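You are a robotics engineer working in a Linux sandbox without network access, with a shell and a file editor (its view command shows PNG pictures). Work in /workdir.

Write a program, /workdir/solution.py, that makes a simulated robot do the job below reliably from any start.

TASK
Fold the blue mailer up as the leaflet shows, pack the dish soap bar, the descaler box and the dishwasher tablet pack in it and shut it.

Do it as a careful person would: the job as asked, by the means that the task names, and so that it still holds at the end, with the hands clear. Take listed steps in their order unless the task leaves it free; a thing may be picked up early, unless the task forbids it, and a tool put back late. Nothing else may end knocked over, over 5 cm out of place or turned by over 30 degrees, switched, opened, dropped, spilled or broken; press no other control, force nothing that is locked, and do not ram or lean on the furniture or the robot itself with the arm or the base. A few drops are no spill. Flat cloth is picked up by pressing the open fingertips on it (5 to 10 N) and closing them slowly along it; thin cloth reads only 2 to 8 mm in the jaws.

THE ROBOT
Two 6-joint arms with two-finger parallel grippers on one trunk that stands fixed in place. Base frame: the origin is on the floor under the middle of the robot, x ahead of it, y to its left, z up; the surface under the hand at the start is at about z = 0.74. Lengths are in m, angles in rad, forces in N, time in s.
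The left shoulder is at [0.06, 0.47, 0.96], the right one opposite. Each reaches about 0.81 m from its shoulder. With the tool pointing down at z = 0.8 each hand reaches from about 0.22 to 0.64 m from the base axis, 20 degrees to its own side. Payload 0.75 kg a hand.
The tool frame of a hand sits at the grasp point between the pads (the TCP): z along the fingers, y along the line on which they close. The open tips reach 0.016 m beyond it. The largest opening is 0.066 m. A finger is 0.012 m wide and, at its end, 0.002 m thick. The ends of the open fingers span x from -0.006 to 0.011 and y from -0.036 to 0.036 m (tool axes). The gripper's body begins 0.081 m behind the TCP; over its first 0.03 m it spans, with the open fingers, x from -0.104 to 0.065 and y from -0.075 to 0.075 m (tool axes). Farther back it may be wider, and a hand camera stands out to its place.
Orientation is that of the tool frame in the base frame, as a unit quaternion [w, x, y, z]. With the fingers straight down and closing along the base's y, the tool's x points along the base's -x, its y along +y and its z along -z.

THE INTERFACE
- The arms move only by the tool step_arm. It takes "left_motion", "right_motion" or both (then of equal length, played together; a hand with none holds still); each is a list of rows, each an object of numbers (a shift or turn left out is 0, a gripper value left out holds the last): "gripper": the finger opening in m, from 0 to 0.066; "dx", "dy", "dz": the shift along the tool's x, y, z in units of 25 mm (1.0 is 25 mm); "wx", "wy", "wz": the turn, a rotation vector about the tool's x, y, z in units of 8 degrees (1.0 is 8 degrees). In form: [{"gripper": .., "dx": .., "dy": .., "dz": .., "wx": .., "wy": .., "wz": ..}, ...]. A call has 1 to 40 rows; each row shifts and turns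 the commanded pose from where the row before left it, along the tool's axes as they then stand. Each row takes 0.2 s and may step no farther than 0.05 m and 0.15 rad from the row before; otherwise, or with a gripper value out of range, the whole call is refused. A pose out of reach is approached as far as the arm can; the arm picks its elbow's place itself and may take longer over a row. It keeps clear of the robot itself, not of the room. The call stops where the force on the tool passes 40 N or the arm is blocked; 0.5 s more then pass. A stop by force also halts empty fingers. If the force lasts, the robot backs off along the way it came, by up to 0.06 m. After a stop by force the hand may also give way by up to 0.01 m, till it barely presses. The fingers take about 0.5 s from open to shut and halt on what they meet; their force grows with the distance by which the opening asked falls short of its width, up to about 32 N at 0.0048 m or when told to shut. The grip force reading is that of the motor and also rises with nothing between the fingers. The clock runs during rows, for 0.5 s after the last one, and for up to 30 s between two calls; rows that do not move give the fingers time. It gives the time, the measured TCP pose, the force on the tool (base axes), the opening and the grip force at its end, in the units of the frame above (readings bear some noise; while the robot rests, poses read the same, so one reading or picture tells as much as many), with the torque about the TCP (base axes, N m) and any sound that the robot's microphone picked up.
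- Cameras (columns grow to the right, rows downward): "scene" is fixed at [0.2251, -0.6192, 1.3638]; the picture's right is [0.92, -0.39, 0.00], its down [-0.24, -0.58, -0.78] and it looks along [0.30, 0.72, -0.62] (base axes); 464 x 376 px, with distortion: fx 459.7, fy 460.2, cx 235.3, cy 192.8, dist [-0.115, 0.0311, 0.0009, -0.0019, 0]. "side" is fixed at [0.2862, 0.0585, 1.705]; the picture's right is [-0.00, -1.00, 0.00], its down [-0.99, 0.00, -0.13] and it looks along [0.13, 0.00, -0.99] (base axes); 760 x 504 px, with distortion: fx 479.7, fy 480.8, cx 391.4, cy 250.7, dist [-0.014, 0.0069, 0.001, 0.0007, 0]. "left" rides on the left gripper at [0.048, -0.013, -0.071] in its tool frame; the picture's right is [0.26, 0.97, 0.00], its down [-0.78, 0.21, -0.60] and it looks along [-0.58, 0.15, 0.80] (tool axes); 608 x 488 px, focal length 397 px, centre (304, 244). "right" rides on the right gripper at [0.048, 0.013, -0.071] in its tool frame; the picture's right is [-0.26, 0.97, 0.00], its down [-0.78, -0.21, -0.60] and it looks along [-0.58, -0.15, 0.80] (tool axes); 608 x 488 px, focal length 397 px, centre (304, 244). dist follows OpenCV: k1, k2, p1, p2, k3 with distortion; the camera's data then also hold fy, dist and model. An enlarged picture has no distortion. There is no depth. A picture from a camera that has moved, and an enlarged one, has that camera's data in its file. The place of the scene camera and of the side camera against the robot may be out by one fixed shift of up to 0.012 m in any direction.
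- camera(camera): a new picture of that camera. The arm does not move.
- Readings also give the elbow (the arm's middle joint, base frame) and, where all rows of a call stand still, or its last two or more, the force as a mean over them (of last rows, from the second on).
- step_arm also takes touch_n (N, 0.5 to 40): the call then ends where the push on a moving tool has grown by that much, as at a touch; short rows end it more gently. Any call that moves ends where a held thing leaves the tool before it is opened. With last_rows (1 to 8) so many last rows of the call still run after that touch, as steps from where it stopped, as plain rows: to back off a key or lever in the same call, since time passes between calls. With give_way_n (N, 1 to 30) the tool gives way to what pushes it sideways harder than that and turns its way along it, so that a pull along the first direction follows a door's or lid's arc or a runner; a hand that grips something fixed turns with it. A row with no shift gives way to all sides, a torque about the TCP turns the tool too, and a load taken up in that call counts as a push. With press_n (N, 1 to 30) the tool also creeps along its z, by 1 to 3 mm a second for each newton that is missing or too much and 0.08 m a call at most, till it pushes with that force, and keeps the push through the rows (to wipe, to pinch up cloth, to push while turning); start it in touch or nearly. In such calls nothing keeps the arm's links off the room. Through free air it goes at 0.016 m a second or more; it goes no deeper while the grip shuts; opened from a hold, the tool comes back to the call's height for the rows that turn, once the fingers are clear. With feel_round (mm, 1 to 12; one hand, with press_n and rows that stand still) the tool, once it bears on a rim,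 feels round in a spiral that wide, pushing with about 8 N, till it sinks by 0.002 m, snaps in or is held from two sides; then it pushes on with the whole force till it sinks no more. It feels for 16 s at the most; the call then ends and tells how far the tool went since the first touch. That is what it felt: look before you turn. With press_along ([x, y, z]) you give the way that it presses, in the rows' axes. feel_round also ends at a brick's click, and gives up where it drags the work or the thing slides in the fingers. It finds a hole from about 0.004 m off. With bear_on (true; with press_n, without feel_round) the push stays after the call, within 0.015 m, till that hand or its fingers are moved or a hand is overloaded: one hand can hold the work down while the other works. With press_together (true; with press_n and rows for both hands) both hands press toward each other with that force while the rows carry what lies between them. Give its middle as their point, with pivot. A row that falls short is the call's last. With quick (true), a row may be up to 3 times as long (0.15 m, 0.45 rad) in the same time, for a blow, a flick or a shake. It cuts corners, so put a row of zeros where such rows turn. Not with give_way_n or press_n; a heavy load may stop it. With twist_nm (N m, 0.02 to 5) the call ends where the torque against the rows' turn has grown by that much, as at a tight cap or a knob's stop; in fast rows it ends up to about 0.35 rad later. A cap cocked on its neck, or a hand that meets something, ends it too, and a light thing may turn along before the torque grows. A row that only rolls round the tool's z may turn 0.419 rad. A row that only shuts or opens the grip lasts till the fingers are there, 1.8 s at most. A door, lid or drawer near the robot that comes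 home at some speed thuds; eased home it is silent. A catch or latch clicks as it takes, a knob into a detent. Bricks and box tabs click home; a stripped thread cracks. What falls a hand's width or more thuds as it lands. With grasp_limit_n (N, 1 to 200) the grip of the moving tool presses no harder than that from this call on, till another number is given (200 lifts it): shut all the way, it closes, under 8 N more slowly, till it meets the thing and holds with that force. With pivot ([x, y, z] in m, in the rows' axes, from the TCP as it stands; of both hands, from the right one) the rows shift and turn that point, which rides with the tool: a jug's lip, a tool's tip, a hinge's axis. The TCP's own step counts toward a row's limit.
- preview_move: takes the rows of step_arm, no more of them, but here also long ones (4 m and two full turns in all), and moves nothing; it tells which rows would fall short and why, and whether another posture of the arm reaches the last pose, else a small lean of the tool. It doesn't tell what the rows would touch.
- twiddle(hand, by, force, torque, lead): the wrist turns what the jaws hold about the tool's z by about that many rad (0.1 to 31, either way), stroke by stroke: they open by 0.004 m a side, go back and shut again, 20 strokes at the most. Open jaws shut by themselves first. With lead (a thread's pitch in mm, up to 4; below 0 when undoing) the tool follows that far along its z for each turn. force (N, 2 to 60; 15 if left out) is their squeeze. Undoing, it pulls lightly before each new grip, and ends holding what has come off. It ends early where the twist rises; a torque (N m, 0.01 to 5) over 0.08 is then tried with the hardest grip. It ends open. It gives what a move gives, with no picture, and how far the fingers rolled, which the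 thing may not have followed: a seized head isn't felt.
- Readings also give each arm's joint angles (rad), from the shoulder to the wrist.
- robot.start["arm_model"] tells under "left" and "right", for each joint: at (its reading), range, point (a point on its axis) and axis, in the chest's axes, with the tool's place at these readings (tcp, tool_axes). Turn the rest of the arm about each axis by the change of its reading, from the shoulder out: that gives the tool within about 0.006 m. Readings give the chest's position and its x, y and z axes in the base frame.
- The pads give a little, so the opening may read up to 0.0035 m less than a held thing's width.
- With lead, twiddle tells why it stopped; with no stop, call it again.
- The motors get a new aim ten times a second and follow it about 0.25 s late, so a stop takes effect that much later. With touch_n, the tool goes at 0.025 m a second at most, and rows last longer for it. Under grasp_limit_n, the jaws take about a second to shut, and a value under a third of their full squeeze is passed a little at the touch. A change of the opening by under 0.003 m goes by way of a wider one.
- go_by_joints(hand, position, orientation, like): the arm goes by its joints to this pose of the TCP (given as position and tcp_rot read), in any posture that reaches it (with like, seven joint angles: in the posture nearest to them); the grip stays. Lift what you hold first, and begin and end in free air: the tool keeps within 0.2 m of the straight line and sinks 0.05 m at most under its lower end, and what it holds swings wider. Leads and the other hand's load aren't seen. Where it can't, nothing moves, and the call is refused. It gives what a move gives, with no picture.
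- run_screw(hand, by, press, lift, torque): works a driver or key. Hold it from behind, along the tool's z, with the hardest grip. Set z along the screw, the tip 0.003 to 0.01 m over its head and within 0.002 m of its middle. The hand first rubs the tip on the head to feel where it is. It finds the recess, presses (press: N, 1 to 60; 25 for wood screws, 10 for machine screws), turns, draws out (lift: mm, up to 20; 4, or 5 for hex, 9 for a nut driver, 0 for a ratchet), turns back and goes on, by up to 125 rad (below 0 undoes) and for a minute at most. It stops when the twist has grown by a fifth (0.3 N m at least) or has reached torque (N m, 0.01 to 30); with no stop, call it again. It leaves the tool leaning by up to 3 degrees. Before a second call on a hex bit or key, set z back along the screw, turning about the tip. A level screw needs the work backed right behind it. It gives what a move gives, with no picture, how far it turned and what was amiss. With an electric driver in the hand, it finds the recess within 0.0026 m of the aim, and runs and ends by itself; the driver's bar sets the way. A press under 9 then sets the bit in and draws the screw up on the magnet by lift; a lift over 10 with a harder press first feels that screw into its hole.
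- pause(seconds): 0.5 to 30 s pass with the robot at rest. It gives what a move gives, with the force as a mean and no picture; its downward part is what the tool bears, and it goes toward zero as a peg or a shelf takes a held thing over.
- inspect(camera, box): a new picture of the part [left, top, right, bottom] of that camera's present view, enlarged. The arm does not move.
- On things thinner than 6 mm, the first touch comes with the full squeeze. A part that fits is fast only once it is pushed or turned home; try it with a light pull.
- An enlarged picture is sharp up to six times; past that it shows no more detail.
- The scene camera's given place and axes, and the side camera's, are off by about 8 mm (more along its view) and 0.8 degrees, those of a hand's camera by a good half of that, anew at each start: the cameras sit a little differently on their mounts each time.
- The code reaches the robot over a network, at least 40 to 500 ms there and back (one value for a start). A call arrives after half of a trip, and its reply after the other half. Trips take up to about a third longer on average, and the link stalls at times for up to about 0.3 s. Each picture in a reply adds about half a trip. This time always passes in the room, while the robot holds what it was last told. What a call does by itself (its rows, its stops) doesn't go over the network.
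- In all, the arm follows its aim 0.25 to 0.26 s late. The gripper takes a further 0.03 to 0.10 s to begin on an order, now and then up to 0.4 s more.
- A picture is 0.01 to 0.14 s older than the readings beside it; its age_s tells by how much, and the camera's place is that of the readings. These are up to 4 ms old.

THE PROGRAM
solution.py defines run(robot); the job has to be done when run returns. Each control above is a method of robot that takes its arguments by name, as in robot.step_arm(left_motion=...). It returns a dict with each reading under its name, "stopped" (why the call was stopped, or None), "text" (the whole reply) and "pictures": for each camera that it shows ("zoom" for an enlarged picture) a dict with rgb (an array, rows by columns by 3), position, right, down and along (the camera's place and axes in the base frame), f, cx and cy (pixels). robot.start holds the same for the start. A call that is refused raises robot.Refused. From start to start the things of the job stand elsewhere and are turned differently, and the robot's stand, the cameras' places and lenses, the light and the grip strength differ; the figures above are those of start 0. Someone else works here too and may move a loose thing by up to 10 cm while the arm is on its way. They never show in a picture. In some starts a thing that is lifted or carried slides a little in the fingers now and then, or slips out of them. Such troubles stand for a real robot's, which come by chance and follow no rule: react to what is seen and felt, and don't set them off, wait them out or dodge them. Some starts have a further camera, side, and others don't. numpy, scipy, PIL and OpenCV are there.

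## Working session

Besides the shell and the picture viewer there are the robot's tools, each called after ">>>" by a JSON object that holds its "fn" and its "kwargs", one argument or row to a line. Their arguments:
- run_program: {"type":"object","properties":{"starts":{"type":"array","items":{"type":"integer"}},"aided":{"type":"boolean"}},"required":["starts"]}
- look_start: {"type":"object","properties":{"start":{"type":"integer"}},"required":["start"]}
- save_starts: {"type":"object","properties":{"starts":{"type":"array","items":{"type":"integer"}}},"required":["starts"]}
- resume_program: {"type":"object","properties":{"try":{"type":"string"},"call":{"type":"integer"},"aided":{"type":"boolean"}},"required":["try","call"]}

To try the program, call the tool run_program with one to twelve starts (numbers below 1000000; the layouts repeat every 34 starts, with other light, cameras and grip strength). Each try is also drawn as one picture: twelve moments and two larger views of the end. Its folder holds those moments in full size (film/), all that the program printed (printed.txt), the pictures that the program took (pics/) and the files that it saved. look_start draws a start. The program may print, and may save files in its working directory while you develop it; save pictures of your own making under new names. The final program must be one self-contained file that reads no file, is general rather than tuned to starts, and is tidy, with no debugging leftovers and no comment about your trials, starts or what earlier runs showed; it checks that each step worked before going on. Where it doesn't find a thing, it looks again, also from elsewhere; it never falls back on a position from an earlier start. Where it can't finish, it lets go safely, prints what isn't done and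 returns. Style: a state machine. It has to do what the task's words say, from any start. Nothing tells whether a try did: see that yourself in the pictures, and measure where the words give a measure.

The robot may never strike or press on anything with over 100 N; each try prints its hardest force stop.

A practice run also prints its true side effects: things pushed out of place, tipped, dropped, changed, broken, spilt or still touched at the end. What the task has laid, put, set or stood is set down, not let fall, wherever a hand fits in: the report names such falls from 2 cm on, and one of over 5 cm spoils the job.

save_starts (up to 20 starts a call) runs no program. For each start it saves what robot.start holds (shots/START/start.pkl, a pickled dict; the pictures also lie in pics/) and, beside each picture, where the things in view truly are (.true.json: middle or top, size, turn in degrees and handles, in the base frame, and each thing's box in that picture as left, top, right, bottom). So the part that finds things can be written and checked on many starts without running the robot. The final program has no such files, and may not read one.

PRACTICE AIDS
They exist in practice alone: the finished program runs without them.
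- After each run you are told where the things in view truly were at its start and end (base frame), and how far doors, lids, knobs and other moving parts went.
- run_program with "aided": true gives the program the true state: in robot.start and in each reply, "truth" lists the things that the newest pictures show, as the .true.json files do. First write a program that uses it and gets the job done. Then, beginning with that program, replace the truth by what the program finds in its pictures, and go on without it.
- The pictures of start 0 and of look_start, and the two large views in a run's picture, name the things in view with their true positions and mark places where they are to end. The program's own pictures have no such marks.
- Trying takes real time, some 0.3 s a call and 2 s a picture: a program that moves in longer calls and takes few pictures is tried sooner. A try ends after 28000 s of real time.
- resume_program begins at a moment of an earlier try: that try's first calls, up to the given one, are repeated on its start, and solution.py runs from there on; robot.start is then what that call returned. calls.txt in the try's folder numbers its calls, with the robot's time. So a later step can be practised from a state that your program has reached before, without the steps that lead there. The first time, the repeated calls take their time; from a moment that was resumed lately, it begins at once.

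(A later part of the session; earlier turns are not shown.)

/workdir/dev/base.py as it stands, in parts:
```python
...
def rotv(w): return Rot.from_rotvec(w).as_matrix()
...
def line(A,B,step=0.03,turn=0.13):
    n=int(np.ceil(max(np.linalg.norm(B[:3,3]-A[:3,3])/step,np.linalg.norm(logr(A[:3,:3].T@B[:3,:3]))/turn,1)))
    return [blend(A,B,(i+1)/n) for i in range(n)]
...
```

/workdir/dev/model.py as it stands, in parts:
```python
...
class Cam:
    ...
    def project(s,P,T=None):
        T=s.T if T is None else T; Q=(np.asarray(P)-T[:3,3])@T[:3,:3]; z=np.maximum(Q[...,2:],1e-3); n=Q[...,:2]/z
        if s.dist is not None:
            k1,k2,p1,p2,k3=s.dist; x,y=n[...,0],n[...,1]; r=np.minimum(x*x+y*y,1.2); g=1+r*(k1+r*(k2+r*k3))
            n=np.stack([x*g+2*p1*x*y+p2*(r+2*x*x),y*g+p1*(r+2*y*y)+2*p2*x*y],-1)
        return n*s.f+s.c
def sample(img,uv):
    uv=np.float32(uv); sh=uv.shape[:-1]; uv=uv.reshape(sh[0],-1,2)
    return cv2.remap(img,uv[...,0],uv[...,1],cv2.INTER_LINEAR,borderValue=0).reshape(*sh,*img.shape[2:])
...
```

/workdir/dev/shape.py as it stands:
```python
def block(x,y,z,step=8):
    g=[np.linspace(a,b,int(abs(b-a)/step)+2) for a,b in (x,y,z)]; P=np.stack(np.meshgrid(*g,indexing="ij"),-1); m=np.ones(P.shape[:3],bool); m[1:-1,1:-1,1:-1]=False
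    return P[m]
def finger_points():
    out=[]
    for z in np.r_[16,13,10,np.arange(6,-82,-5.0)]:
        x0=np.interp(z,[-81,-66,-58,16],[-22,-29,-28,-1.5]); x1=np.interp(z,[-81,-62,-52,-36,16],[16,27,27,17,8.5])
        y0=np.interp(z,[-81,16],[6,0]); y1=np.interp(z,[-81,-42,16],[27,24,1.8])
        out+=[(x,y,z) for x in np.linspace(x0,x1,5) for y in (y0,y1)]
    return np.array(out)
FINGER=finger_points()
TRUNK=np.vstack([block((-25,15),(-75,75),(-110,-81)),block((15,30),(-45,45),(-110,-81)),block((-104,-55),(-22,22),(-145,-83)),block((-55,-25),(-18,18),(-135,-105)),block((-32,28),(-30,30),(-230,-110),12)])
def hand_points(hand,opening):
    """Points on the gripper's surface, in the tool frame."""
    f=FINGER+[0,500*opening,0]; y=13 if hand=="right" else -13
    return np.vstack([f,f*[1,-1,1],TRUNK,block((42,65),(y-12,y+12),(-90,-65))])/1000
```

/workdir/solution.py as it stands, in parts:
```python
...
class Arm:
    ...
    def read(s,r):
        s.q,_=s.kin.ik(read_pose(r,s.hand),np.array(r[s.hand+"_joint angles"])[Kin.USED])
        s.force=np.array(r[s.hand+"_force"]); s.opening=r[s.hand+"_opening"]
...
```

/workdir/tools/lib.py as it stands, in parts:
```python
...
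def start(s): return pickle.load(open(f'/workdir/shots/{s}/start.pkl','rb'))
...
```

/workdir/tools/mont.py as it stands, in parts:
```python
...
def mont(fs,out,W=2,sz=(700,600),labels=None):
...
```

```bash
cd /workdir; for f in tools/mk.py tools/dry.py tools/des.py tools/ev.py tools/lib.py tools/geo.py tools/ov.py tools/show.py tools/pr.sh tools/mont.py tools/lg.py; do echo "## $f"; cat $f; done
```

```text
## tools/mk.py
"""mk.py dev/eN.py [run mark [first_step]]"""
import sys,pickle,numpy as np,glob
TP=pickle.load(open('/workdir/tmp/true_pose.pkl','rb')); st=pickle.load(open('/workdir/shots/22/start.pkl','rb'))
cams={k:{**v,'rgb':np.zeros((v['rgb'].shape[0]//8,v['rgb'].shape[1]//8,0),'u1')} for k,v in st['pictures'].items()}
src=''.join(open(f'/workdir/dev/{f}.py').read() for f in ('base','kin','model','arm','x'))
src+=f"YAW22={TP[22][0]}; C22={[float(v) for v in TP[22][1]/1000]}; CAMS={pickle.dumps(cams)!r}\nSTART0={pickle.dumps({k:v for k,v in st.items() if k!='pictures'})!r}\n"+open(sys.argv[1]).read()
if len(sys.argv)>2:
    d=glob.glob(f'/workdir/runs/{int(sys.argv[2]):03d}*')[0]; s=pickle.load(open(d+'/marks.pkl','rb'))[sys.argv[3]]
    src+=f"STATE={s!r}\nFIRST=[f.__name__ for f in STEPS].index({sys.argv[-1]!r})\n"; print('resume',d.split('/')[-1],'call',pickle.loads(s)[0])
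else: src+="STATE=None; FIRST=0\n"
open('/workdir/solution.py','w').write(src)
## tools/dry.py
import sys,pickle,numpy as np,io,contextlib,os
os.chdir('/workdir/tmp')
exec(open('/workdir/solution.py').read()); exec(open('/workdir/dev/shape.py').read()); from scipy.spatial import cKDTree
TR={h:[] for h in HANDS}; ARMS={}; _o=Arm.order
def order(s,q): TR[s.hand].append(q); ARMS[s.hand]=s; return _o(s,q)
Arm.order=order
exec(open('/workdir/tools/geo.py').read()); BB=[]; _i=X.__init__
def _init(s,r): _i(s,r); BB.append(s)
X.__init__=_init
class Mock:
    class Refused(Exception): pass
    def __init__(s,n):
        s.start=pickle.load(open(f'/workdir/shots/{n}/start.pkl','rb')); s.r=dict(s.start); s.K={h:Kin(s.start,h) for h in HANDS}
        s.T={h:read_pose(s.r,h) for h in HANDS}; s.t=0; s.n=0; s.last=None
    def step_arm(s,**kw):
        s.n+=1; s.t+=0.6+0.2*max(len(v) for k,v in kw.items() if k.endswith('motion'))
        tr={h:[s.T[h]] for h in HANDS}
        for h in HANDS:
            for row in kw.get(h+'_motion',[]):
                d=np.array([row.get(k,0) for k in ('dx','dy','dz')])*0.025; w=np.array([row.get(k,0) for k in ('wx','wy','wz')])*np.radians(8)
                assert np.linalg.norm(d)<=0.05 and np.linalg.norm(w)<=0.15,(s.n,h,d,w)
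                q=TR[h].pop(0); s.T[h]=ARMS[h].at(q); T=s.K[h].fk(q)
                if abs(q[4])<0.2: print('  near singular',s.n,h,np.degrees(q).round(),file=sys.stderr)
                tr[h].append(s.T[h])
                if 'gripper' in row: s.r[h+'_opening']=row['gripper']
                x,y,z,w=Rot.from_matrix(T[:3,:3]).as_quat(); s.r[h+'_position']=T[:3,3].copy(); s.r[h+'_tcp_rot']=[w,x,y,z]; s.r[h+'_joint angles']=np.insert(q,2,0)
        gap=9;plate=9;low=9
        for i in range(1,max(map(len,tr.values()))):
            P=[apply(tr[h][min(i,len(tr[h])-1)],hand_points(h,s.r[h+'_opening'])) for h in HANDS]; A=np.vstack(P)
            gap=min(gap,cKDTree(P[0]).query(P[1],distance_upper_bound=0.05)[0].min()); plate=min(plate,np.maximum(A[:,0]-0.175,A[:,2]-0.83).min()); low=min(low,A[:,2].min()-0.74)
        b=BB[0]; near={}
        if getattr(b,'avoid',None):
            for h in HANDS:
                for T in tr[h][1:]:
                    for n,g in panel_gap(apply(T,hand_points(h,s.r[h+'_opening'])),b.W@getattr(b,'extra',np.eye(4)),b.ang,b.avoid).items():
                        if g<9: near[h[0]+':'+n]=min(near.get(h[0]+':'+n,99),round(g))
        if near or gap<0.015 or plate<0.012 or low<-0.003:
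            import traceback; print('  call',s.n,[f.name+':%d'%f.lineno for f in traceback.extract_stack()[2:4]],'gap %.0f plate %.0f low %.0f'%(gap*1e3,plate*1e3,low*1e3),near,file=sys.stderr)
        return dict(s.r)
    def go_by_joints(s,hand,position,orientation,like=None): return s.step_arm(**{hand+'_motion':[{}]})
    def pause(s,seconds): s.t+=seconds; return dict(s.r)
    def camera(s,camera): return {'pictures':s.start['pictures']}
    def inspect(s,camera,box): return {'pictures':{'zoom':s.start['pictures'][camera]}}
m=Mock(int(sys.argv[1]) if len(sys.argv)>1 else 22); DRY=True
if globals().get('STATE'):
    for h,a in pickle.loads(STATE)[2].items():
        m.T[h]=m.K[h].fk(a['qd']+a['off']); T=m.K[h].fk(a['qd']); x,y,z,w=Rot.from_matrix(T[:3,:3]).as_quat()
        m.r.update({h+'_opening':a['opening'],h+'_position':T[:3,3],h+'_tcp_rot':[w,x,y,z],h+'_joint angles':np.insert(a['qd'],2,0)})
o=io.StringIO()
with contextlib.redirect_stdout(o): run(m)
print(*[l for l in o.getvalue().split('\n') if l.startswith('ERR')])
print('dry ok',m.n,'calls',round(m.t),'s')
## tools/des.py
exec(open('/workdir/tools/lib.py').read()); exec(open('/workdir/dev/arm.py').read()); exec(open('/workdir/tools/geo.py').read())
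ST=start(22); ARM={h:Arm(ST,h) for h in HANDS}; W=pose(np.eye(3),[0.365,0,0.74]); MID=pose(np.eye(3),[0,0,0.0014])
def fine(h,g):
    P=hand_points(h,g); return P
def signed(P,ang):
    """per panel: (gap mm, index of the nearest hand point); a negative gap means the hand has points on both sides"""
    pp=panel_poses(ang); out={}
    for n in NAMES:
        Q=apply(inv(MID@pp[n]),P)*1000; poly=np.array(PANELS[n][1]); a=poly; b=np.roll(poly,-1,0); d=b-a
        t=np.clip(((Q[:,None,:2]-a)*d).sum(2)/(d*d).sum(1),0,1); e=np.linalg.norm(Q[:,None,:2]-a-t[...,None]*d,axis=2).min(1)
        ins=(((a[:,1]>Q[:,1:2])!=(b[:,1]>Q[:,1:2]))&(Q[:,:1]<a[:,0]+(Q[:,1:2]-a[:,1])*d[:,0]/np.where(d[:,1]==0,1e-9,d[:,1]))).sum(1)%2==1
        e0=e.copy(); e[ins]=0; g=np.hypot(e,np.maximum(np.abs(Q[:,2])-1.4,0)); i=g.argmin(); gap=g[i]
        near=ins&(np.abs(Q[:,2])<5)
        if near.any() and Q[near,2].min()<0<Q[near,2].max(): i=np.flatnonzero(near)[e0[near].argmax()]; gap=-e0[i]
        out[n]=(gap,i)
    return out
def chk(h,T,g,ang,label='',lim=10,other=None):
    L=hand_points(h,g); P=apply(T,L); o=[]
    for n,(gap,i) in signed(P,ang).items():
        if gap<lim: o.append('%s %.0f@(%d,%d,%d)'%(n.replace('left ','L').replace('right ','R'),gap,*L[i]*1000))
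    try: q=np.degrees(best_joints(ARM[h],W@T)).round().astype(int); qs=str(q[3:])
    except RuntimeError as e: qs='UNREACH '+str(e)[-40:]
    A=apply(W,P); far=L[:,2]<-0.03; pl=np.maximum(A[:,0]-0.175,A[:,2]-0.83).min()*1000
    s=' oth %.0f'%(cKDTree(P).query(apply(other[1],hand_points(other[0],other[2])))[0].min()*1000) if other else ''
    print(label,h[0],qs,'tab %.0f'%(P[far,2].min()*1000),'plate %.0f'%pl if pl<40 else '','xmax %.0f'%(P[:,0].max()*1000),s,'|','; '.join(o))
def azel(az,e): return [cd(e)*cd(az),cd(e)*sd(az),-sd(e)]
def pic(items,out='/workdir/tmp/a.png',**k): cv2.imwrite(out,np.vstack([views(np.eye(4),a,hs,**k) for a,hs in items]))
def lean(k,t): return [0,-k*sd(t),-cd(t)]
## tools/ev.py
exec(open('/workdir/tools/des.py').read())
s=open('/workdir/dev/x.py').read(); exec(s[s.index('HAND={1'):])
WS=[pose(rotv([0,0,np.radians(a)]),[x,y,0.74]) for x,y,a in ((0.38,-0.03,0),(0.37,-0.06,5),(0.39,0.02,-5))]
def ev(k,path,g,angs,names,label='',quiet=False,Ws=None):
    h=HAND[k]; a=ARM[h]; L=hand_points(h,g/1000); gaps={}; low=9; lo=np.full(6,9.); hi=-lo; plate=9; bad=0
    for i,T in enumerate(path):
        P=apply(T,L); low=min(low,P[L[:,2]<-0.03,2].min()); ang=angs(i) if callable(angs) else angs
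        for n,v in panel_gap(P,MID,ang,names).items(): gaps[n]=min(gaps.get(n,99),round(v))
    for W in Ws or WS:
        try: q=best_joints(a,W@path[0])
        except RuntimeError: bad+=1; continue
        for T in path:
            q,e=a.solve(W@T,q); bad+=e>1e-3; lo=np.minimum(lo,q); hi=np.maximum(hi,q); A=apply(W@T,L); plate=min(plate,np.maximum(A[:,0]-0.175,A[:,2]-0.83).min())
    m=min((lo-a.kin.range[:,0]).min(),(a.kin.range[:,1]-hi).min())
    if not quiet: print(label,h[0],'bad',bad,'margin %.0f'%np.degrees(m),'q3-6',[(int(np.degrees(x)),int(np.degrees(y))) for x,y in zip(lo[2:],hi[2:])],'low %.0f plate %.0f'%(low*1e3,plate*1e3),{n:v for n,v in gaps.items() if v<25})
    return bad,np.degrees(m),np.degrees(lo[4]),low*1e3,plate*1e3,gaps
def aimed(k,tip,e,az,flip,roll=0,dy=0):
    d=np.array([sd(az)*cd(e),-k*cd(az)*cd(e),-sd(e)]); R=frame(d,-flip*np.array([cd(az),k*sd(az),0]))@rotv([0,0,np.radians(k*roll)]); return tool(tip,d,R[:,0],dy)
## tools/lib.py
import sys,pickle,glob,json,os
sys.path.insert(0,'/workdir/tools'); from mont import mont
for f in ('base','kin','model'): exec(open(f'/workdir/dev/{f}.py').read())
np.set_printoptions(precision=1,suppress=True,linewidth=200)
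TP=pickle.load(open('/workdir/tmp/true_pose.pkl','rb'))
def true_M(s): y,c=TP[s%34]; return flat_pose(c[0]/1000,c[1]/1000,y)
def start(s): return pickle.load(open(f'/workdir/shots/{s}/start.pkl','rb'))
def draw(cam,M,ang={},T=None,col=(0,255,255),im=None,z=THICK/2):
    im=cam.rgb[:,:,::-1].copy() if im is None else im; pp=panel_poses(ang)
    for n in NAMES:
        p=np.array(PANELS[n][1])/1000; p=np.vstack([np.linspace(a,b,6) for a,b in zip(p,np.roll(p,-1,0))]); P=apply(M@pp[n],np.c_[p,np.full(len(p),z)])
        TT=cam.T if T is None else T; uv=cam.project(P,TT); ok=(P-TT[:3,3])@TT[:3,2]>0.01
        for i in range(len(uv)-1):
            if ok[i] and ok[i+1]: cv2.line(im,tuple(np.int32(uv[i]*8)),tuple(np.int32(uv[i+1]*8)),col,1,cv2.LINE_AA,3)
    return im
exec(open('/workdir/dev/shape.py').read())
## tools/geo.py
from scipy.spatial import cKDTree
def panel_gap(P,M,ang,names=None):
    """distance (mm) of points to each panel"""
    pp=panel_poses(ang); out={}
    for n in names or NAMES:
        Q=apply(inv(M@pp[n]),P)*1000; poly=np.array(PANELS[n][1]); a=poly; b=np.roll(poly,-1,0); d=b-a
        t=np.clip(((Q[:,None,:2]-a)*d).sum(2)/(d*d).sum(1),0,1); e=np.linalg.norm(Q[:,None,:2]-a-t[...,None]*d,axis=2).min(1)
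        cross=((a[:,1]>Q[:,1:2])!=(b[:,1]>Q[:,1:2]))&(Q[:,:1]<a[:,0]+(Q[:,1:2]-a[:,1])*d[:,0]/np.where(d[:,1]==0,1e-9,d[:,1]))
        e[cross.sum(1)%2==1]=0; out[n]=np.hypot(e,np.maximum(np.abs(Q[:,2])-1.4,0)).min()
    return out
def views(M,ang,hands,size=420,span=0.42,c=(0,0,0.09)):
    """three orthographic views in the mailer frame; hands: list of (hand,T,opening)"""
    pp=panel_poses(ang); ims=[]
    for U,V in (([0,-1,0],[0,0,-1]),([1,0,0],[0,0,-1]),([0,-1,0],[-1,0,0])):
        im=np.full((size,size,3),255,'u1'); f=lambda P:np.int32((np.c_[(P-c)@U,(P-c)@V]/span+0.5)*size)
        for h,T,g in hands:
            for u in f(apply(inv(M)@T,hand_points(h,g))): cv2.circle(im,tuple(map(int,u)),1,(0,0,200) if h=='right' else (0,150,0),-1)
        for n in NAMES:
            p=np.array(PANELS[n][1])/1000; cv2.polylines(im,[f(apply(pp[n],np.c_[p,0*p[:,0]]))],True,(200,80,0),1)
        ims.append(im)
    return np.hstack(ims)
## tools/ov.py
import pickle, json, glob, numpy as np, cv2
ims=[];ims2=[]
for s in range(34):
    d=pickle.load(open(f'shots/{s}/start.pkl','rb'))
    T={}
    for f in glob.glob(f'shots/{s}/pics/*.true.json'):
        for t in json.load(open(f))['things']: T[t['name']]=t
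    print(s, list(d['pictures']), d['left_position'], d['right_position'], d['chest position'], np.round(d['pictures']['scene']['position'],2), d['pictures']['scene']['rgb'].shape)
    for n in T:
        t=T[n]
        if 'size' in t and 'centre' in t: print('    ',n,t['centre'],t['size'],t['yaw'])
    im=cv2.resize(d['pictures']['scene']['rgb'],(464,376)); cv2.putText(im,str(s),(5,20),0,0.7,(255,0,0),2); ims.append(im)
ims+= [ims[0]*0]*2
for k in range(3):
    g=np.vstack([np.hstack(ims[k*12+r*4:k*12+r*4+4]) for r in range(3)])
    cv2.imwrite(f'tmp/ov{k}.png',g[:,:,::-1])
## tools/show.py
import sys,pickle,glob,os
sys.path.insert(0,'/workdir/tools'); from mont import mont
d=sorted(glob.glob('/workdir/runs/*'),key=os.path.getmtime)[-1]
W=int(sys.argv[1]) if len(sys.argv)>1 else 4
L=[l for l in pickle.load(open(d+'/log.pkl','rb')) if 'pic' in l]
if len(sys.argv)>2: L=eval('L['+sys.argv[2]+']')
w=min(1600//W,600)
mont([l['pic']['rgb'][:,:,::-1] for l in L],'/workdir/tmp/a.png',W,(w,int(w*0.81)),[l['label'] for l in L]); print(d,len(L))
## tools/pr.sh
#!/bin/bash
d=$(ls -dt /workdir/runs/* | head -1); sed 's/[LR]\(front\|back\) ear=[0-9]* *//g; s/[LR]\(inner\|outer\|top\)=[0-9]* *//g' $d/printed.txt
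## tools/mont.py
import cv2,glob,numpy as np,sys
def mont(fs,out,W=2,sz=(700,600),labels=None):
    t=[]
    for i,f in enumerate(fs):
        im=cv2.imread(f) if isinstance(f,str) else f
        s=min(sz[0]/im.shape[1],sz[1]/im.shape[0]); im=cv2.resize(im,None,fx=s,fy=s,interpolation=cv2.INTER_AREA if s<1 else cv2.INTER_CUBIC)
        c=np.zeros((sz[1],sz[0],3),np.uint8); c[:im.shape[0],:im.shape[1]]=im[:sz[1],:sz[0]]
        lab=labels[i] if labels else (f.split('/')[-1][:-4] if isinstance(f,str) else '')
        cv2.putText(c,lab,(4,16),0,0.5,(0,0,0),3); cv2.putText(c,lab,(4,16),0,0.5,(0,255,255),1); t.append(c)
    while len(t)%W: t.append(t[0]*0)
    cv2.imwrite(out,np.vstack([np.hstack(t[i:i+W]) for i in range(0,len(t),W)]))
if __name__=='__main__':
    W=int(sys.argv[1]); w=int(sys.argv[2]); fs=sys.argv[3:]
    mont(fs,'/workdir/tmp/a.png',W,(w,int(w*0.81)))
## tools/lg.py
exec(open('/workdir/tools/des.py').read())
d=glob.glob(f'/workdir/runs/{int(sys.argv[1]):03d}*')[0]; L=pickle.load(open(d+'/log.pkl','rb')); h=sys.argv[2]
ARM["left"].off=np.radians([-1.0,-0.1,0.1,2.0,0.4,-2.6]); ARM["right"].off=np.radians([-0.2,0.2,-0.4,0.2,0.7,-4.2])
W=pose(np.eye(3),[float(sys.argv[3]),float(sys.argv[4]),0.74]); a=ARM[h]
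for l in eval('L['+sys.argv[5]+']'):
    if 'pic' in l: print('pic',l['label']); continue
    q,qd,qc=l['q'][h]; g=l['r'][h+'_opening']/2; f=lambda q:[np.round(apply(inv(W)@a.at(q),TIP+[0,s*g,0])*1000) for s in (1,-1)]
    print('is',*f(q),'aim',*f(qd),'F',np.round(l['r'][h+'_force']),'dq',np.degrees(q-qd).round(1))
```

View /workdir/runs/062_start22/film.png

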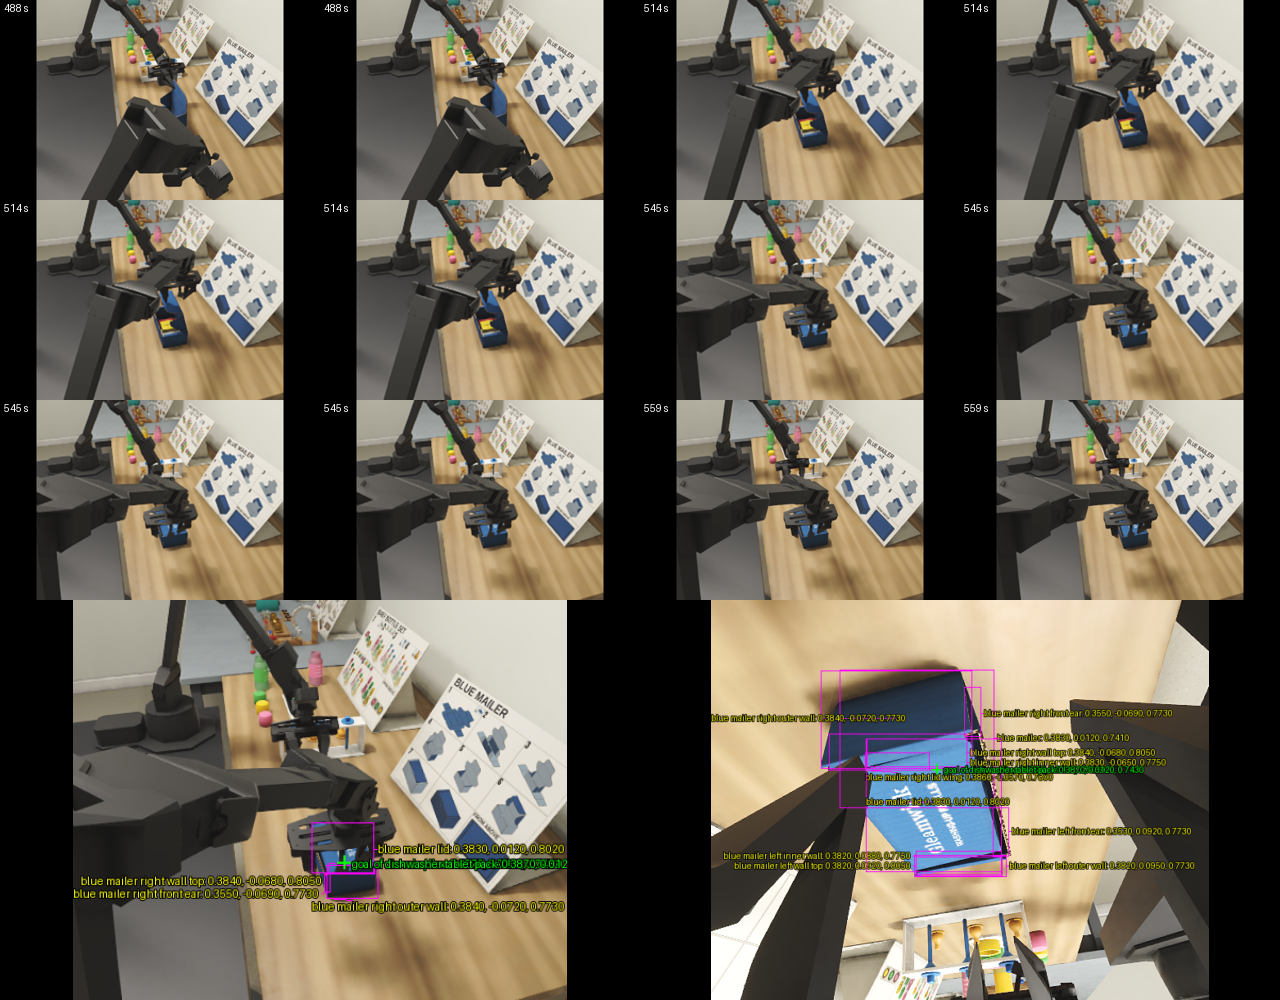

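```bash
cd /workdir; ls tmp | head -80; cat dev/e6.py; cat dev/e5.py; ls -la --time-style=full-iso runs/006*/ | head -40; ls runs | head -20
```

```text
a.png
an8.py
b.png
id.pkl
log.pkl
marks.pkl
ov0.png
ov1.png
ov2.png
rect.pkl
t.py
true_pose.pkl
def park(b):
    carry(b,-1,"dishwasher tablet pack",[0.476,-0.189,0.748],[0.26,-0.30],180)
def hold(b):
    sw1(b,-1,side(-1,-72,135,60,33),66); hold2(b,1,0,0,25,18)
def front1(b):
    pry(b,-1,-72,79.9,41); heave(b,-1,-1,50,79.9,121,50,3)
def back1(b):
    go1(b,-1,[side(-1,-90,150,50,33),side(-1,159,150,50,33)]); pry(b,-1,159,72.3,53.3); heave(b,-1,1,113,72.3,126,50,1.5)
def holdf(b):
    release(b,"left",up=80); go1(b,1,span(1,0,180,80,28)); hold2(b,1,0,180,28,20); look(b,"held")
def bk(a,u,r=113,off=0): 
    e=np.interp(a,[90,150],[25,50]); d=2+5*sd(a)+off
    return side(-1,45.5+r*cd(a)+d*sd(a),u,1.4+r*sd(a)-d*cd(a),e,0)
def back2(b):
    go1(b,-1,side(-1,150,160,50,25,0),g=0); go1(b,-1,[bk(16,140),bk(16,78)]); look(b,"under",g=0)
    U=lambda a:np.interp(a,[50,100],[78,62])
    for lo,hi in ((20,90),(100,140),(150,175)):
        go1(b,-1,[bk(a,U(a)) for a in [*np.arange(lo,hi,10),hi]],load=[-1.5*sd(hi),0,1.5*cd(hi)]); look(b,f"at{hi}",g=0)
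    go1(b,-1,[bk(a,62) for a in np.arange(165,70,-10)],load=[0,0,0],step=0.03); look(b,"off",g=0); go1(b,-1,bk(75,150))
STEPS=[park,hold,front1,back1,holdf,back2]
def pf(y,z,e=33,x=-72): return tool([x,y,z],[0,cd(e),-sd(e)],[-1,0,0],-33)
def arc(a,r,e=33): return pf(-79.9-r*cd(a),1.4+r*sd(a)-0.4,e)
def hold(b):
    b.sw(right=pf(-130,50),grip={"right":0.066}); b.learn("right")
    grab(b,{"left":lambda z:tool([-72,45,z],lean(1,35),[-1,0,0])},10)
    b.mv(right=pf(-128,8)); b.settle("right")
def ear(b):
    b.mv(right=[pf(-126,0.7),pf(-120,0.7)],step=0.003); b.mv(right=[pf(-120,0.7)]*2,load={"right":[0,4,0]}); b.snap("push",(-70,-90,10),70,dy=-33)
    b.mv(right=[arc(u,40) for u in (5,10,15,20)],load={"right":[0,3,1]}); b.snap("at20",(-70,-90,10),70,dy=-33)
    b.mv(right=[arc(u,36) for u in (25,30,35)],load={"right":[0,1,0]}); b.snap("at35",(-70,-90,10),70,dy=-33)
    b.mv(right=pf(-130,8),load={"right":[0,0,0]}); b.snap("off",(-70,-90,10),70,dy=-33)
def curve(b):
    for a in (60,90,120,140,160):
        b.mv(right=[pf(-130,3),pf(-114,3)]+[arc(u,34,np.interp(u,[60,160],[33,60])) for u in np.arange(10,a+1,10)],step=0.012); b.snap(f"at{a}",(-70,-90,10),70,dy=-33)
        b.mv(right=[arc(u,36,np.interp(u,[60,160],[33,60])) for u in np.arange(a,9,-20)]+[pf(-130,6)],step=0.02); b.snap("off",(-70,-90,10),70,dy=-33)
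    b.take(b.robot.pause(seconds=20)); b.snap("later",(-70,-90,10),70)
STEPS=[hold,ear,curve]
runs/006_start12/:
total 22360
drwxr-xr-x  4 agent agent     4096 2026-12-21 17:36:23.047902583 +0000 .
drwxr-xr-x 64 agent agent     4096 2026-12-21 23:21:45.302662922 +0000 ..
-rw-r--r--  1 agent agent      886 1970-01-01 00:00:00.000000000 +0000 calls.txt
drwxr-xr-x  2 agent agent     4096 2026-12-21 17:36:23.027902582 +0000 film
-rw-r--r--  1 agent agent  1278105 1970-01-01 00:00:00.000000000 +0000 film.png
-rw-r--r--  1 agent agent 21586442 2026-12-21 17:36:15.023902106 +0000 log.pkl
drwxr-xr-x  2 agent agent     4096 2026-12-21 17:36:14.955974346 +0000 pics
-rw-r--r--  1 agent agent        0 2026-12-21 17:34:46.295710738 +0000 printed.txt
-rw-r--r--  1 agent agent     3493 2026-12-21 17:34:45.625742567 +0000 solution.py

runs/006_start22/:
total 22328
drwxr-xr-x  4 agent agent     4096 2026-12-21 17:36:16.851902214 +0000 .
drwxr-xr-x 64 agent agent     4096 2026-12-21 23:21:45.302662922 +0000 ..
-rw-r--r--  1 agent agent      884 1970-01-01 00:00:00.000000000 +0000 calls.txt
drwxr-xr-x  2 agent agent     4096 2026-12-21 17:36:16.839902214 +0000 film
-rw-r--r--  1 agent agent  1247836 1970-01-01 00:00:00.000000000 +0000 film.png
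-rw-r--r--  1 agent agent 21587484 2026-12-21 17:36:07.815901677 +0000 log.pkl
drwxr-xr-x  2 agent agent     4096 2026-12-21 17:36:05.523901541 +0000 pics
-rw-r--r--  1 agent agent        0 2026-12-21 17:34:51.915897166 +0000 printed.txt
-rw-r--r--  1 agent agent     3493 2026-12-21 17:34:51.047864307 +0000 solution.py
003_start0
004_start22
005_start22
006_start12
006_start22
007_start22
008_start22
009_start22
010_start22
011_start22
012_start22
013_start22
014_start22
015_start22
016_start22
017_start22
018_start22
019_start22
020_start12
020_start22
```

>>> {"fn": "save_starts", "kwargs": {
  "starts": [1020,1021,1022,1023,1024,1025,1026,1027,1028,1029,1030,1031,1032,1033,1034,1035,1036,1037,1038,1039]
}}

```text
shots/1020: start.pkl, pics/000_scene.true.json, pics/000_right.true.json, pics/000_left.true.json, pics/000_side.true.json
shots/1021: start.pkl, pics/000_scene.true.json, pics/000_right.true.json, pics/000_left.true.json, pics/000_side.true.json
shots/1022: start.pkl, pics/000_scene.true.json, pics/000_right.true.json, pics/000_left.true.json, pics/000_side.true.json
shots/1023: start.pkl, pics/000_scene.true.json, pics/000_right.true.json, pics/000_left.true.json, pics/000_side.true.json
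shots/1024: start.pkl, pics/000_scene.true.json, pics/000_right.true.json, pics/000_left.true.json, pics/000_side.true.json
shots/1025: start.pkl, pics/000_scene.true.json, pics/000_right.true.json, pics/000_left.true.json, pics/000_side.true.json
shots/1026: start.pkl, pics/000_scene.true.json, pics/000_right.true.json, pics/000_left.true.json, pics/000_side.true.json
shots/1027: start.pkl, pics/000_scene.true.json, pics/000_right.true.json, pics/000_left.true.json, pics/000_side.true.json
shots/1028: start.pkl, pics/000_scene.true.json, pics/000_right.true.json, pics/000_left.true.json, pics/000_side.true.json
shots/1029: start.pkl, pics/000_scene.true.json, pics/000_right.true.json, pics/000_left.true.json, pics/000_side.true.json
shots/1030: start.pkl, pics/000_scene.true.json, pics/000_right.true.json, pics/000_left.true.json, pics/000_side.true.json
shots/1031: start.pkl, pics/000_scene.true.json, pics/000_right.true.json, pics/000_left.true.json, pics/000_side.true.json
shots/1032: start.pkl, pics/000_scene.true.json, pics/000_right.true.json, pics/000_left.true.json, pics/000_side.true.json
shots/1033: start.pkl, pics/000_scene.true.json, pics/000_right.true.json, pics/000_left.true.json, pics/000_side.true.json
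shots/1034: start.pkl, pics/000_scene.true.json, pics/000_right.true.json, pics/000_left.true.json, pics/000_side.true.json
shots/1035: start.pkl, pics/000_scene.true.json, pics/000_right.true.json, pics/000_left.true.json, pics/000_side.true.json
shots/1036: start.pkl, pics/000_scene.true.json, pics/000_right.true.json, pics/000_left.true.json, pics/000_side.true.json
shots/1037: start.pkl, pics/000_scene.true.json, pics/000_right.true.json, pics/000_left.true.json, pics/000_side.true.json
shots/1038: start.pkl, pics/000_scene.true.json, pics/000_right.true.json, pics/000_left.true.json, pics/000_side.true.json
shots/1039: start.pkl, pics/000_scene.true.json, pics/000_right.true.json, pics/000_left.true.json, pics/000_side.true.json
```

```bash
cd /workdir; cat runs/006_start22/solution.py | tail -25; cat tmp/an8.py | head -30; python3 - <<'E'
exec(open('/workdir/tools/lib.py').read())
ims=[];lab=[]
for s in range(17):
    d=start(s); im=d['pictures']['side']['rgb'][:,:,::-1]; ims.append(im); lab.append(str(s))
mont(ims,'/workdir/tmp/a.png',4,(480,320),lab)
ims=[];lab=[]
for s in range(17,34):
    d=start(s); im=d['pictures']['side']['rgb'][:,:,::-1]; ims.append(im); lab.append(str(s))
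mont(ims,'/workdir/tmp/b.png',4,(480,320),lab)
E
```

```text
            s.r=s.robot.step_arm(**{k:v[i:i+40] for k,v in rows.items()},**kw)
            if s.r["stopped"]: print("STOP",s.r["stopped"]); break
        s.log.append(dict(cmd=dict(s.cmd),r={k:v for k,v in s.r.items() if k!="pictures"}))
        return s.r
    def go(s,step=0.04,grip={},opts={},**t):
        return s.play({h:line(s.cmd[h],T,step) for h,T in t.items()},grip,**opts)
    def pic(s,cam,box=None):
        r=s.robot.camera(camera=cam) if box is None else s.robot.inspect(camera=cam,box=box)
        p=r["pictures"][cam if box is None else "zoom"]
        s.log.append(dict(cam=cam,pic=p,cmd=dict(s.cmd),r={k:v for k,v in s.r.items() if k!="pictures"},truth=r.get("truth")))
        return p
    def save(s): pickle.dump(s.log,open("log.pkl","wb"))
def boxof(c,P,half):
    P=np.asarray(P)-c["position"]; z=P@c["along"]; u=P@c["right"]/z*c["f"]+c["cx"]; v=P@c["down"]/z*c["f"]+c["cy"]; k=half/z*c["f"]
    a=c["rgb"].shape[1]/c["rgb"].shape[0]
    return [int(u-k*a),int(v-k),int(u+k*a),int(v+k)]
def run(robot):
    b=Raw(robot); D=frame([0,0,-1],[-1,0,0]); t=[t for t in robot.start["truth"] if t["name"]=="blue mailer"][0]; c=np.array(t["centre"]); c[2]=0.74
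    for h,k in (("right",1),("left",-1)):
        o="left" if h=="right" else "right"
        b.go(**{o:pose(D,[0.3,0.42*k,1.05])})
        for z,x,p in (([0,0,-1],[-1,0,0],[-0.05,-0.05,0.18]),([0,0,-1],[-1,0,0],[-0.05,-0.05,0.08]),([0,0,-1],[-1,0,0],[-0.05,-0.15,0.05]),([0,0,-1],[0,-1,0],[0,-0.1,0.15]),([0,0,-1],[0,-1,0],[0,-0.15,0.05]),
            ([0,0.5,-0.85],[0,-1,-1],[0,-0.12,0.08]),([0,0.7,-0.7],[-1,0,0],[0,-0.2,0.06]),([0,0.85,-0.5],[-1,0,0],[-0.03,-0.2,0.06]),([0,0.7,-0.7],[0,1,1],[0,-0.05,0.06]),([0.5,0.5,-0.7],[-1,0,0],[0.08,-0.08,0.08]),([0.5,0,-0.85],[-1,0,0],[0.08,-0.05,0.08]),([0,0,-1],[-1,0,0],[-0.05,-0.05,0.18])):
            m=np.array([1,k,1]); b.go(**{h:pose(frame(m*z,m*x),c+m*p)}); b.pic(h)
    b.save()
exec(open('/workdir/tools/lib.py').read())
np.set_printoptions(precision=2,suppress=True,linewidth=200)
R=[]
for s in (22,12):
    st=start(s); D=pickle.load(open(f'runs/020_start{s}/id.pkl','rb'))
    for h in HANDS:
        K=Kin(st,h)
        for d in D:
            m,q,qc,qr,f,mo=d[h]; T,pts,axs=K.chain(qc); J=K.jac(qc)[1]
            lev=np.array([[np.cross(axs[j],p-pts[j])[2]*(j<=lim) for p,lim in ((pts[2],1),(pts[4],2),(T[:3,3],5),(apply(T,[-0.05,0,-0.12]),5))] for j in range(6)])
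            R.append(dict(s=s,h=h,m=m,q=q,qc=qc,qr=qr,J=J,lev=lev,f=f,mo=mo,K=K))
print('q-qr',np.degrees([r['q']-r['qr'] for r in R]).std(0),np.degrees([r['q']-r['qr'] for r in R]).mean(0))
print('pos',np.std([r['J'][:3]@(r['q']-r['qr']) for r in R],0)*1000,'rot',np.degrees(np.std([r['J'][3:]@(r['q']-r['qr']) for r in R],0)))
for key in ('q','qr'):
    res=np.zeros((len(R),6))
    for j in range(6):
        y=np.degrees([r['qc'][j]-r[key][j] for r in R]); L=np.array([r['lev'][j] for r in R]); m=np.array([r['m'][j] for r in R])
        A=np.c_[L,m]; c=np.linalg.solve(A.T@A+1e-3*np.eye(5),A.T@y); g=np.abs(L@c[:4]); A=np.c_[L,m,m*g,np.ones(len(y))]; c=np.linalg.solve(A.T@A+1e-3*np.eye(7),A.T@y); res[:,j]=y-A@c
        print(key,j,c,'sd %.3f'%res[:,j].std(),'per arm half',np.array([(res[i:i+32,j]*m[i:i+32]).mean() for i in range(0,128,32)]),'ctr',np.array([res[i:i+32,j].mean() for i in range(0,128,32)]))
    P=np.array([r['J'][:3]@np.radians(e) for r,e in zip(R,res)])*1000; print('tip sd',P.std(0),np.abs(P).max(0))
print('---')
from scipy.optimize import least_squares
def model(p,r):
    m=np.array([p[0],p[1],0,1.0]); tau=r['lev']@m; sag=np.r_[0,p[2:7]]*tau; return sag+r['m']*(p[7:13]+p[13]*np.abs(sag))
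def rs(p):
    o=[]
    for r in R:
        e=np.radians(np.degrees(r['qc']-(r['q']+r['qr'])/2)-model(p,r)); c=r['J']@e; o+=[*c[:3]*1000,*np.degrees(c[3:])/0.3]
    return np.array(o)
sol=least_squares(rs,np.r_[1,0.5,1,1,2,2,2,[0.25]*6,0.3],loss='soft_l1'); print(sol.x); o=rs(sol.x).reshape(-1,6); print(o.std(0),np.abs(o).max(0))
```

View /workdir/tmp/a.png

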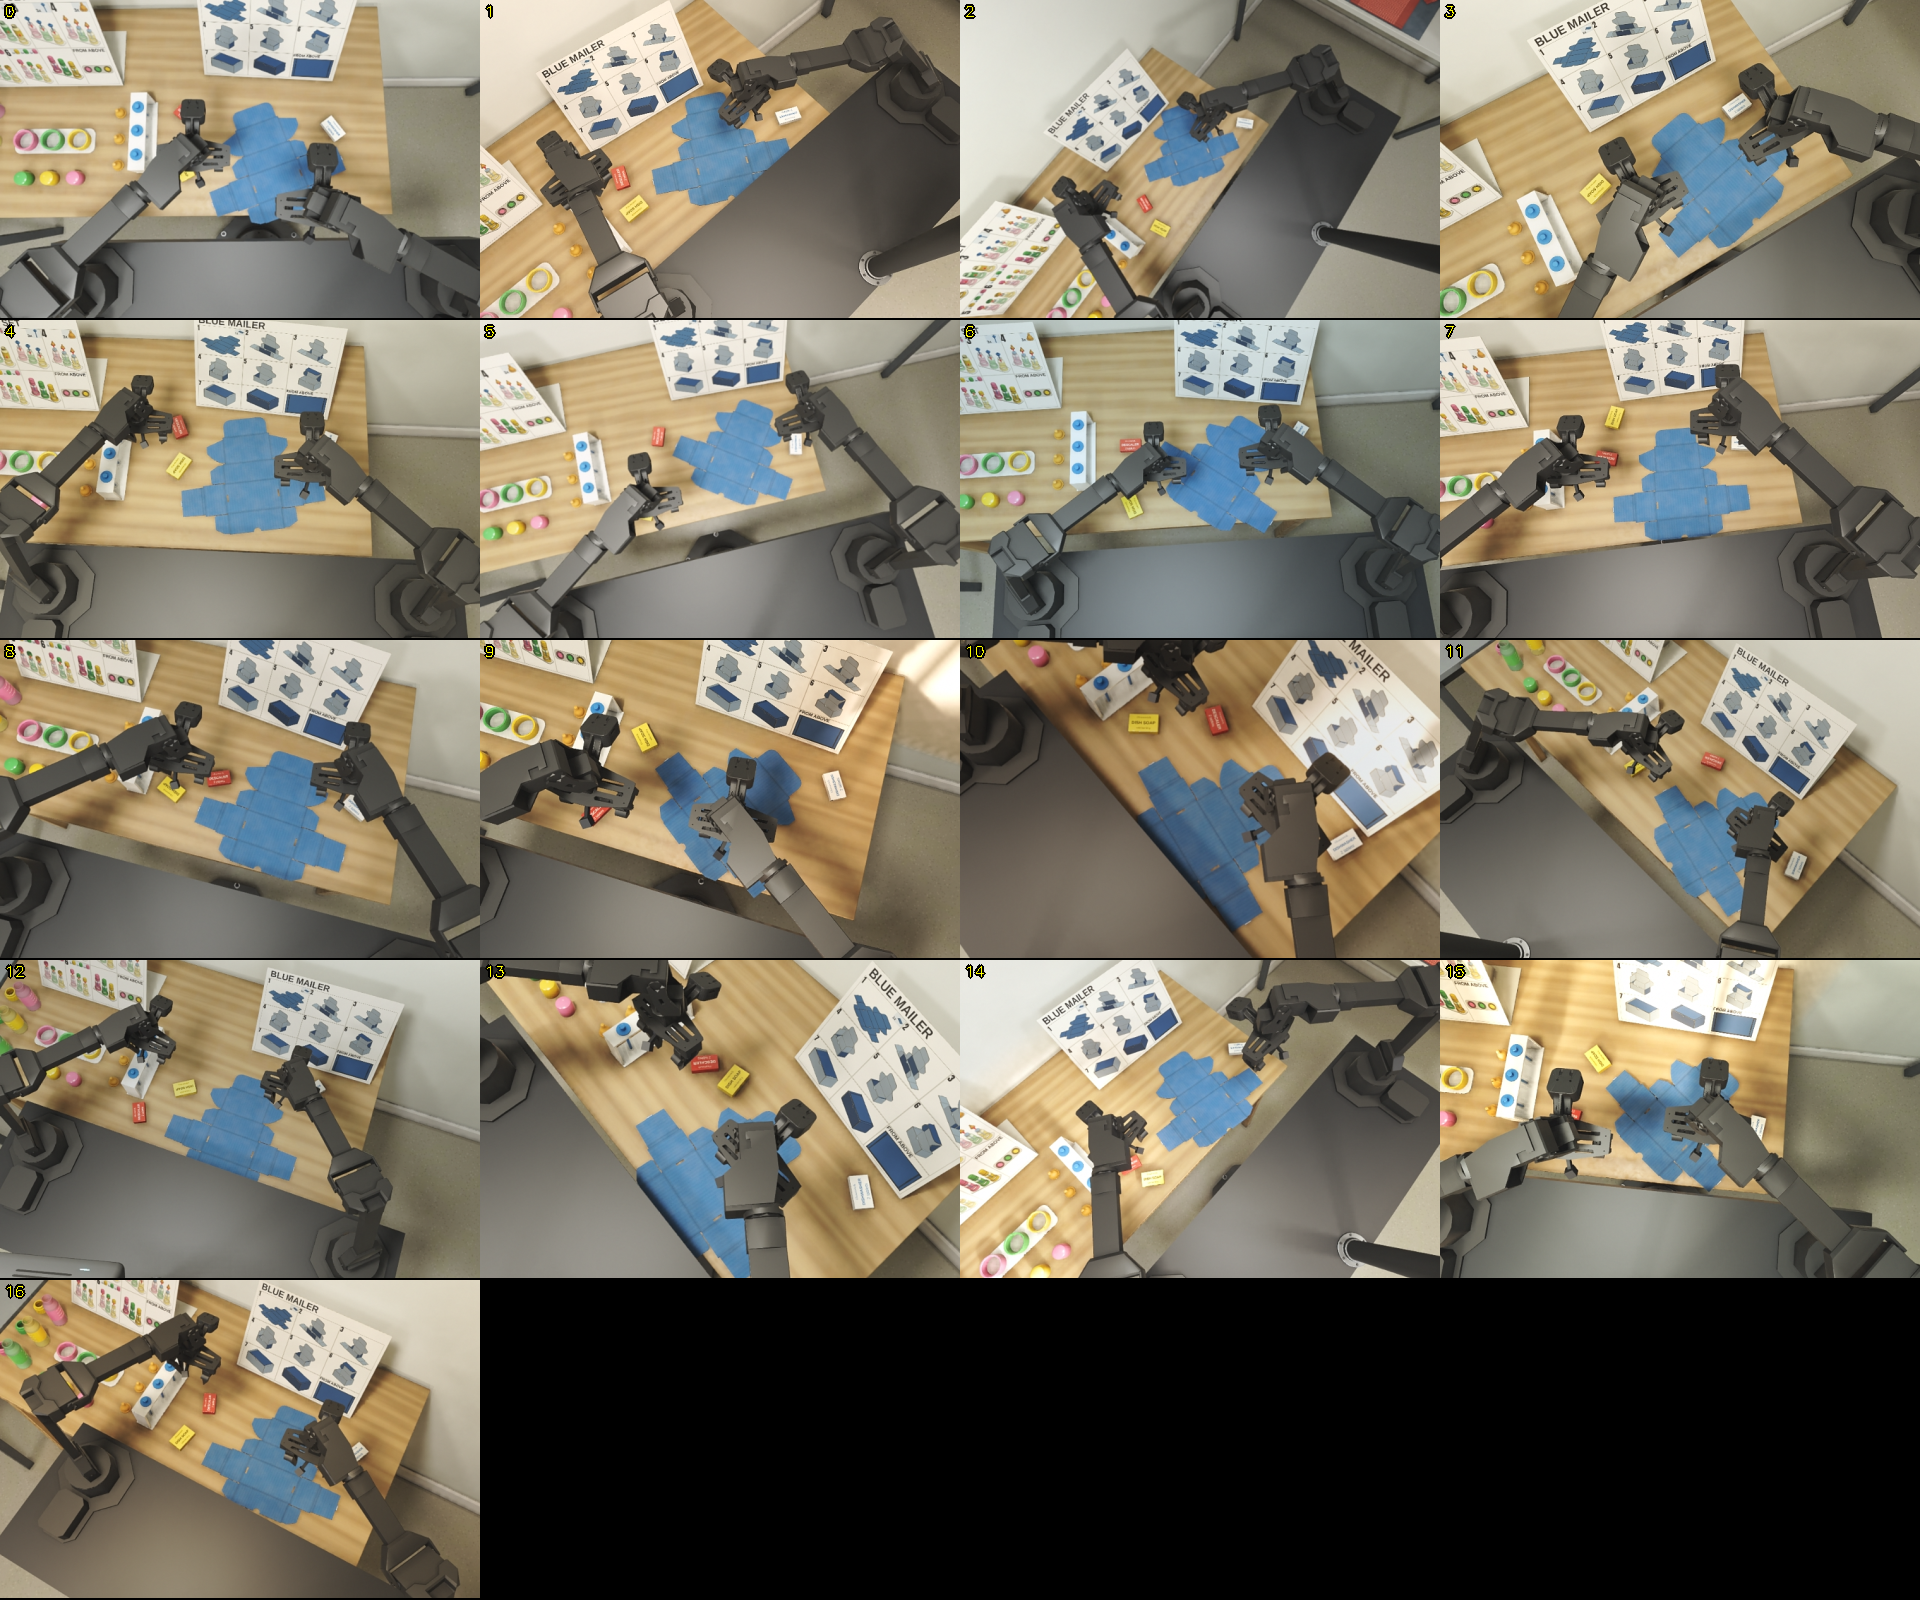

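```bash
cd /workdir; python3 - <<'E'
exec(open('/workdir/tools/lib.py').read())
def truth(s):
    T={}
    for f in glob.glob(f'shots/{s}/pics/*.true.json'):
        for t in json.load(open(f))['things']: T[t['name']]=t
    return T
T=truth(0)
for n,t in T.items():
    if not n.startswith('blue mailer '): print(n,{k:v for k,v in t.items() if k not in('name','box')})
print(T['blue mailer front wall'])
print([k for k in start(0)])
for s in (1020,1021,1022,1023): print(s,s%34,truth(s)['blue mailer']['centre'],truth(s%34)['blue mailer']['centre'],start(s)['pictures']['scene']['position'],start(s%34)['pictures']['scene']['position'],start(s)['left_position'],start(s%34)['left_position'])
E
```

```text
blue mailer {'centre': [0.348, -0.039, 0.741], 'size': [0.166, 0.091, 0.003], 'yaw': -71.0, 'tilt': 0, 'foot_top_z': [0.74, 0.743]}
dish soap bar {'centre': [0.389, 0.256, 0.749], 'size': [0.072, 0.046, 0.018], 'yaw': -152.0, 'tilt': 0, 'foot_top_z': [0.74, 0.758]}
descaler box {'centre': [0.56, 0.254, 0.748], 'size': [0.068, 0.04, 0.017], 'yaw': -131.0, 'tilt': 0, 'foot_top_z': [0.74, 0.757]}
dishwasher tablet pack {'centre': [0.512, -0.218, 0.748], 'size': [0.074, 0.042, 0.017], 'yaw': -144.0, 'tilt': 0, 'foot_top_z': [0.74, 0.757]}
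vent tube {'centre': [0.492, 0.375, 0.8], 'size': [0.035, 0.035, 0.1], 'yaw': -90.0, 'tilt': 0, 'foot_top_z': [0.75, 0.85]}
{'name': 'blue mailer front wall', 'centre': [0.275, -0.065, 0.741], 'moves': 'turns', 'axis': [-0.33, 0.94, 0.0], 'pivot': [0.305, -0.054, 0.741], 'now': 0.0, 'shut_open': [90.0, 0.0]}
['stopped', 'text', 'time', 'left_position', 'left_tcp_rot', 'left_force', 'left_moment', 'left_opening', 'left_gripper_force', 'left_joint angles', 'left_elbow', 'right_position', 'right_tcp_rot', 'right_force', 'right_moment', 'right_opening', 'right_gripper_force', 'right_joint angles', 'right_elbow', 'chest position', 'chest axes', 'pictures', 'arm_model']
1020 0 [0.348, -0.039, 0.741] [0.348, -0.039, 0.741] [0.3 0.7 1.3] [ 0.2 -0.6  1.4] [0.3683, 0.1975, 1.0343] [0.3797, 0.1734, 0.9889]
1021 1 [0.297, 0.082, 0.741] [0.297, 0.082, 0.741] [0.7 0.6 1.5] [0.7 0.5 1.5] [0.3673, 0.4364, 0.9826] [0.3711, 0.4206, 1.0297]
1022 2 [0.39, 0.039, 0.741] [0.39, 0.039, 0.741] [ 0.2 -0.6  1.5] [ 0.6 -0.7  1.9] [0.4793, 0.3411, 0.9648] [0.4423, 0.352, 1.0378]
1023 3 [0.325, -0.175, 0.741] [0.325, -0.175, 0.741] [ 0.3 -0.8  1.3] [ 0.1 -0.7  1.3] [0.2827, 0.0608, 1.0628] [0.3514, 0.028, 1.0263]
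```

```bash
cd /workdir; cat >> tools/lib.py <<'E'
def truth(s):
    T={}
    for f in glob.glob(f'/workdir/shots/{s}/pics/*.true.json'):
        for t in json.load(open(f))['things']: T[t['name']]=t
    return T
E
python3 - <<'E'
exec(open('/workdir/tools/lib.py').read())
ims=[];lab=[]
X,Y=np.meshgrid(np.arange(0.80,0.10,-0.003),np.arange(0.55,-0.55,-0.003),indexing='ij'); P=np.stack([X,Y,0*X+0.74],-1)
px=lambda p:(int((0.55-p[1])/0.003),int((0.80-p[0])/0.003))
for s in range(34):
    acc=None
    for n in [s]+([s+1020] if s<20 else []):
        for c in ('side','scene'):
            cam=Cam(start(n)['pictures'][c]); im=sample(cam.rgb,cam.project(P))
            if acc is None: acc=im.copy()
            else:
                m=(acc.max(2)<95)&(im.max(2)>95); acc[m]=im[m]
    im=acc[:,:,::-1].copy(); T=truth(s)
    for n,col in (('dish soap bar',(0,255,255)),('descaler box',(0,0,255)),('dishwasher tablet pack',(255,255,255))):
        t=T.get(n) or truth(s+1020).get(n)
        if not t: print(s,'no',n); continue
        R=rotv([0,0,np.radians(t['yaw'])]); c=np.array([px(t['centre']+R@(np.array(t['size'])*[a,b,0]/2)) for a,b in ((1,1),(1,-1),(-1,-1),(-1,1))]); cv2.fillPoly(im,[c],col); cv2.polylines(im,[c],True,(0,0,0))
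    for x in (0.2,0.4,0.6): cv2.line(im,px((x,0.55)),px((x,-0.55)),(0,160,0))
    for y in (-0.3,0,0.3): cv2.line(im,px((0.1,y)),px((0.8,y)),(0,160,0))
    ims.append(im); lab.append(str(s))
mont(ims,'/workdir/tmp/a.png',5,(367,234),lab)
E
```

```text
(no output)
```

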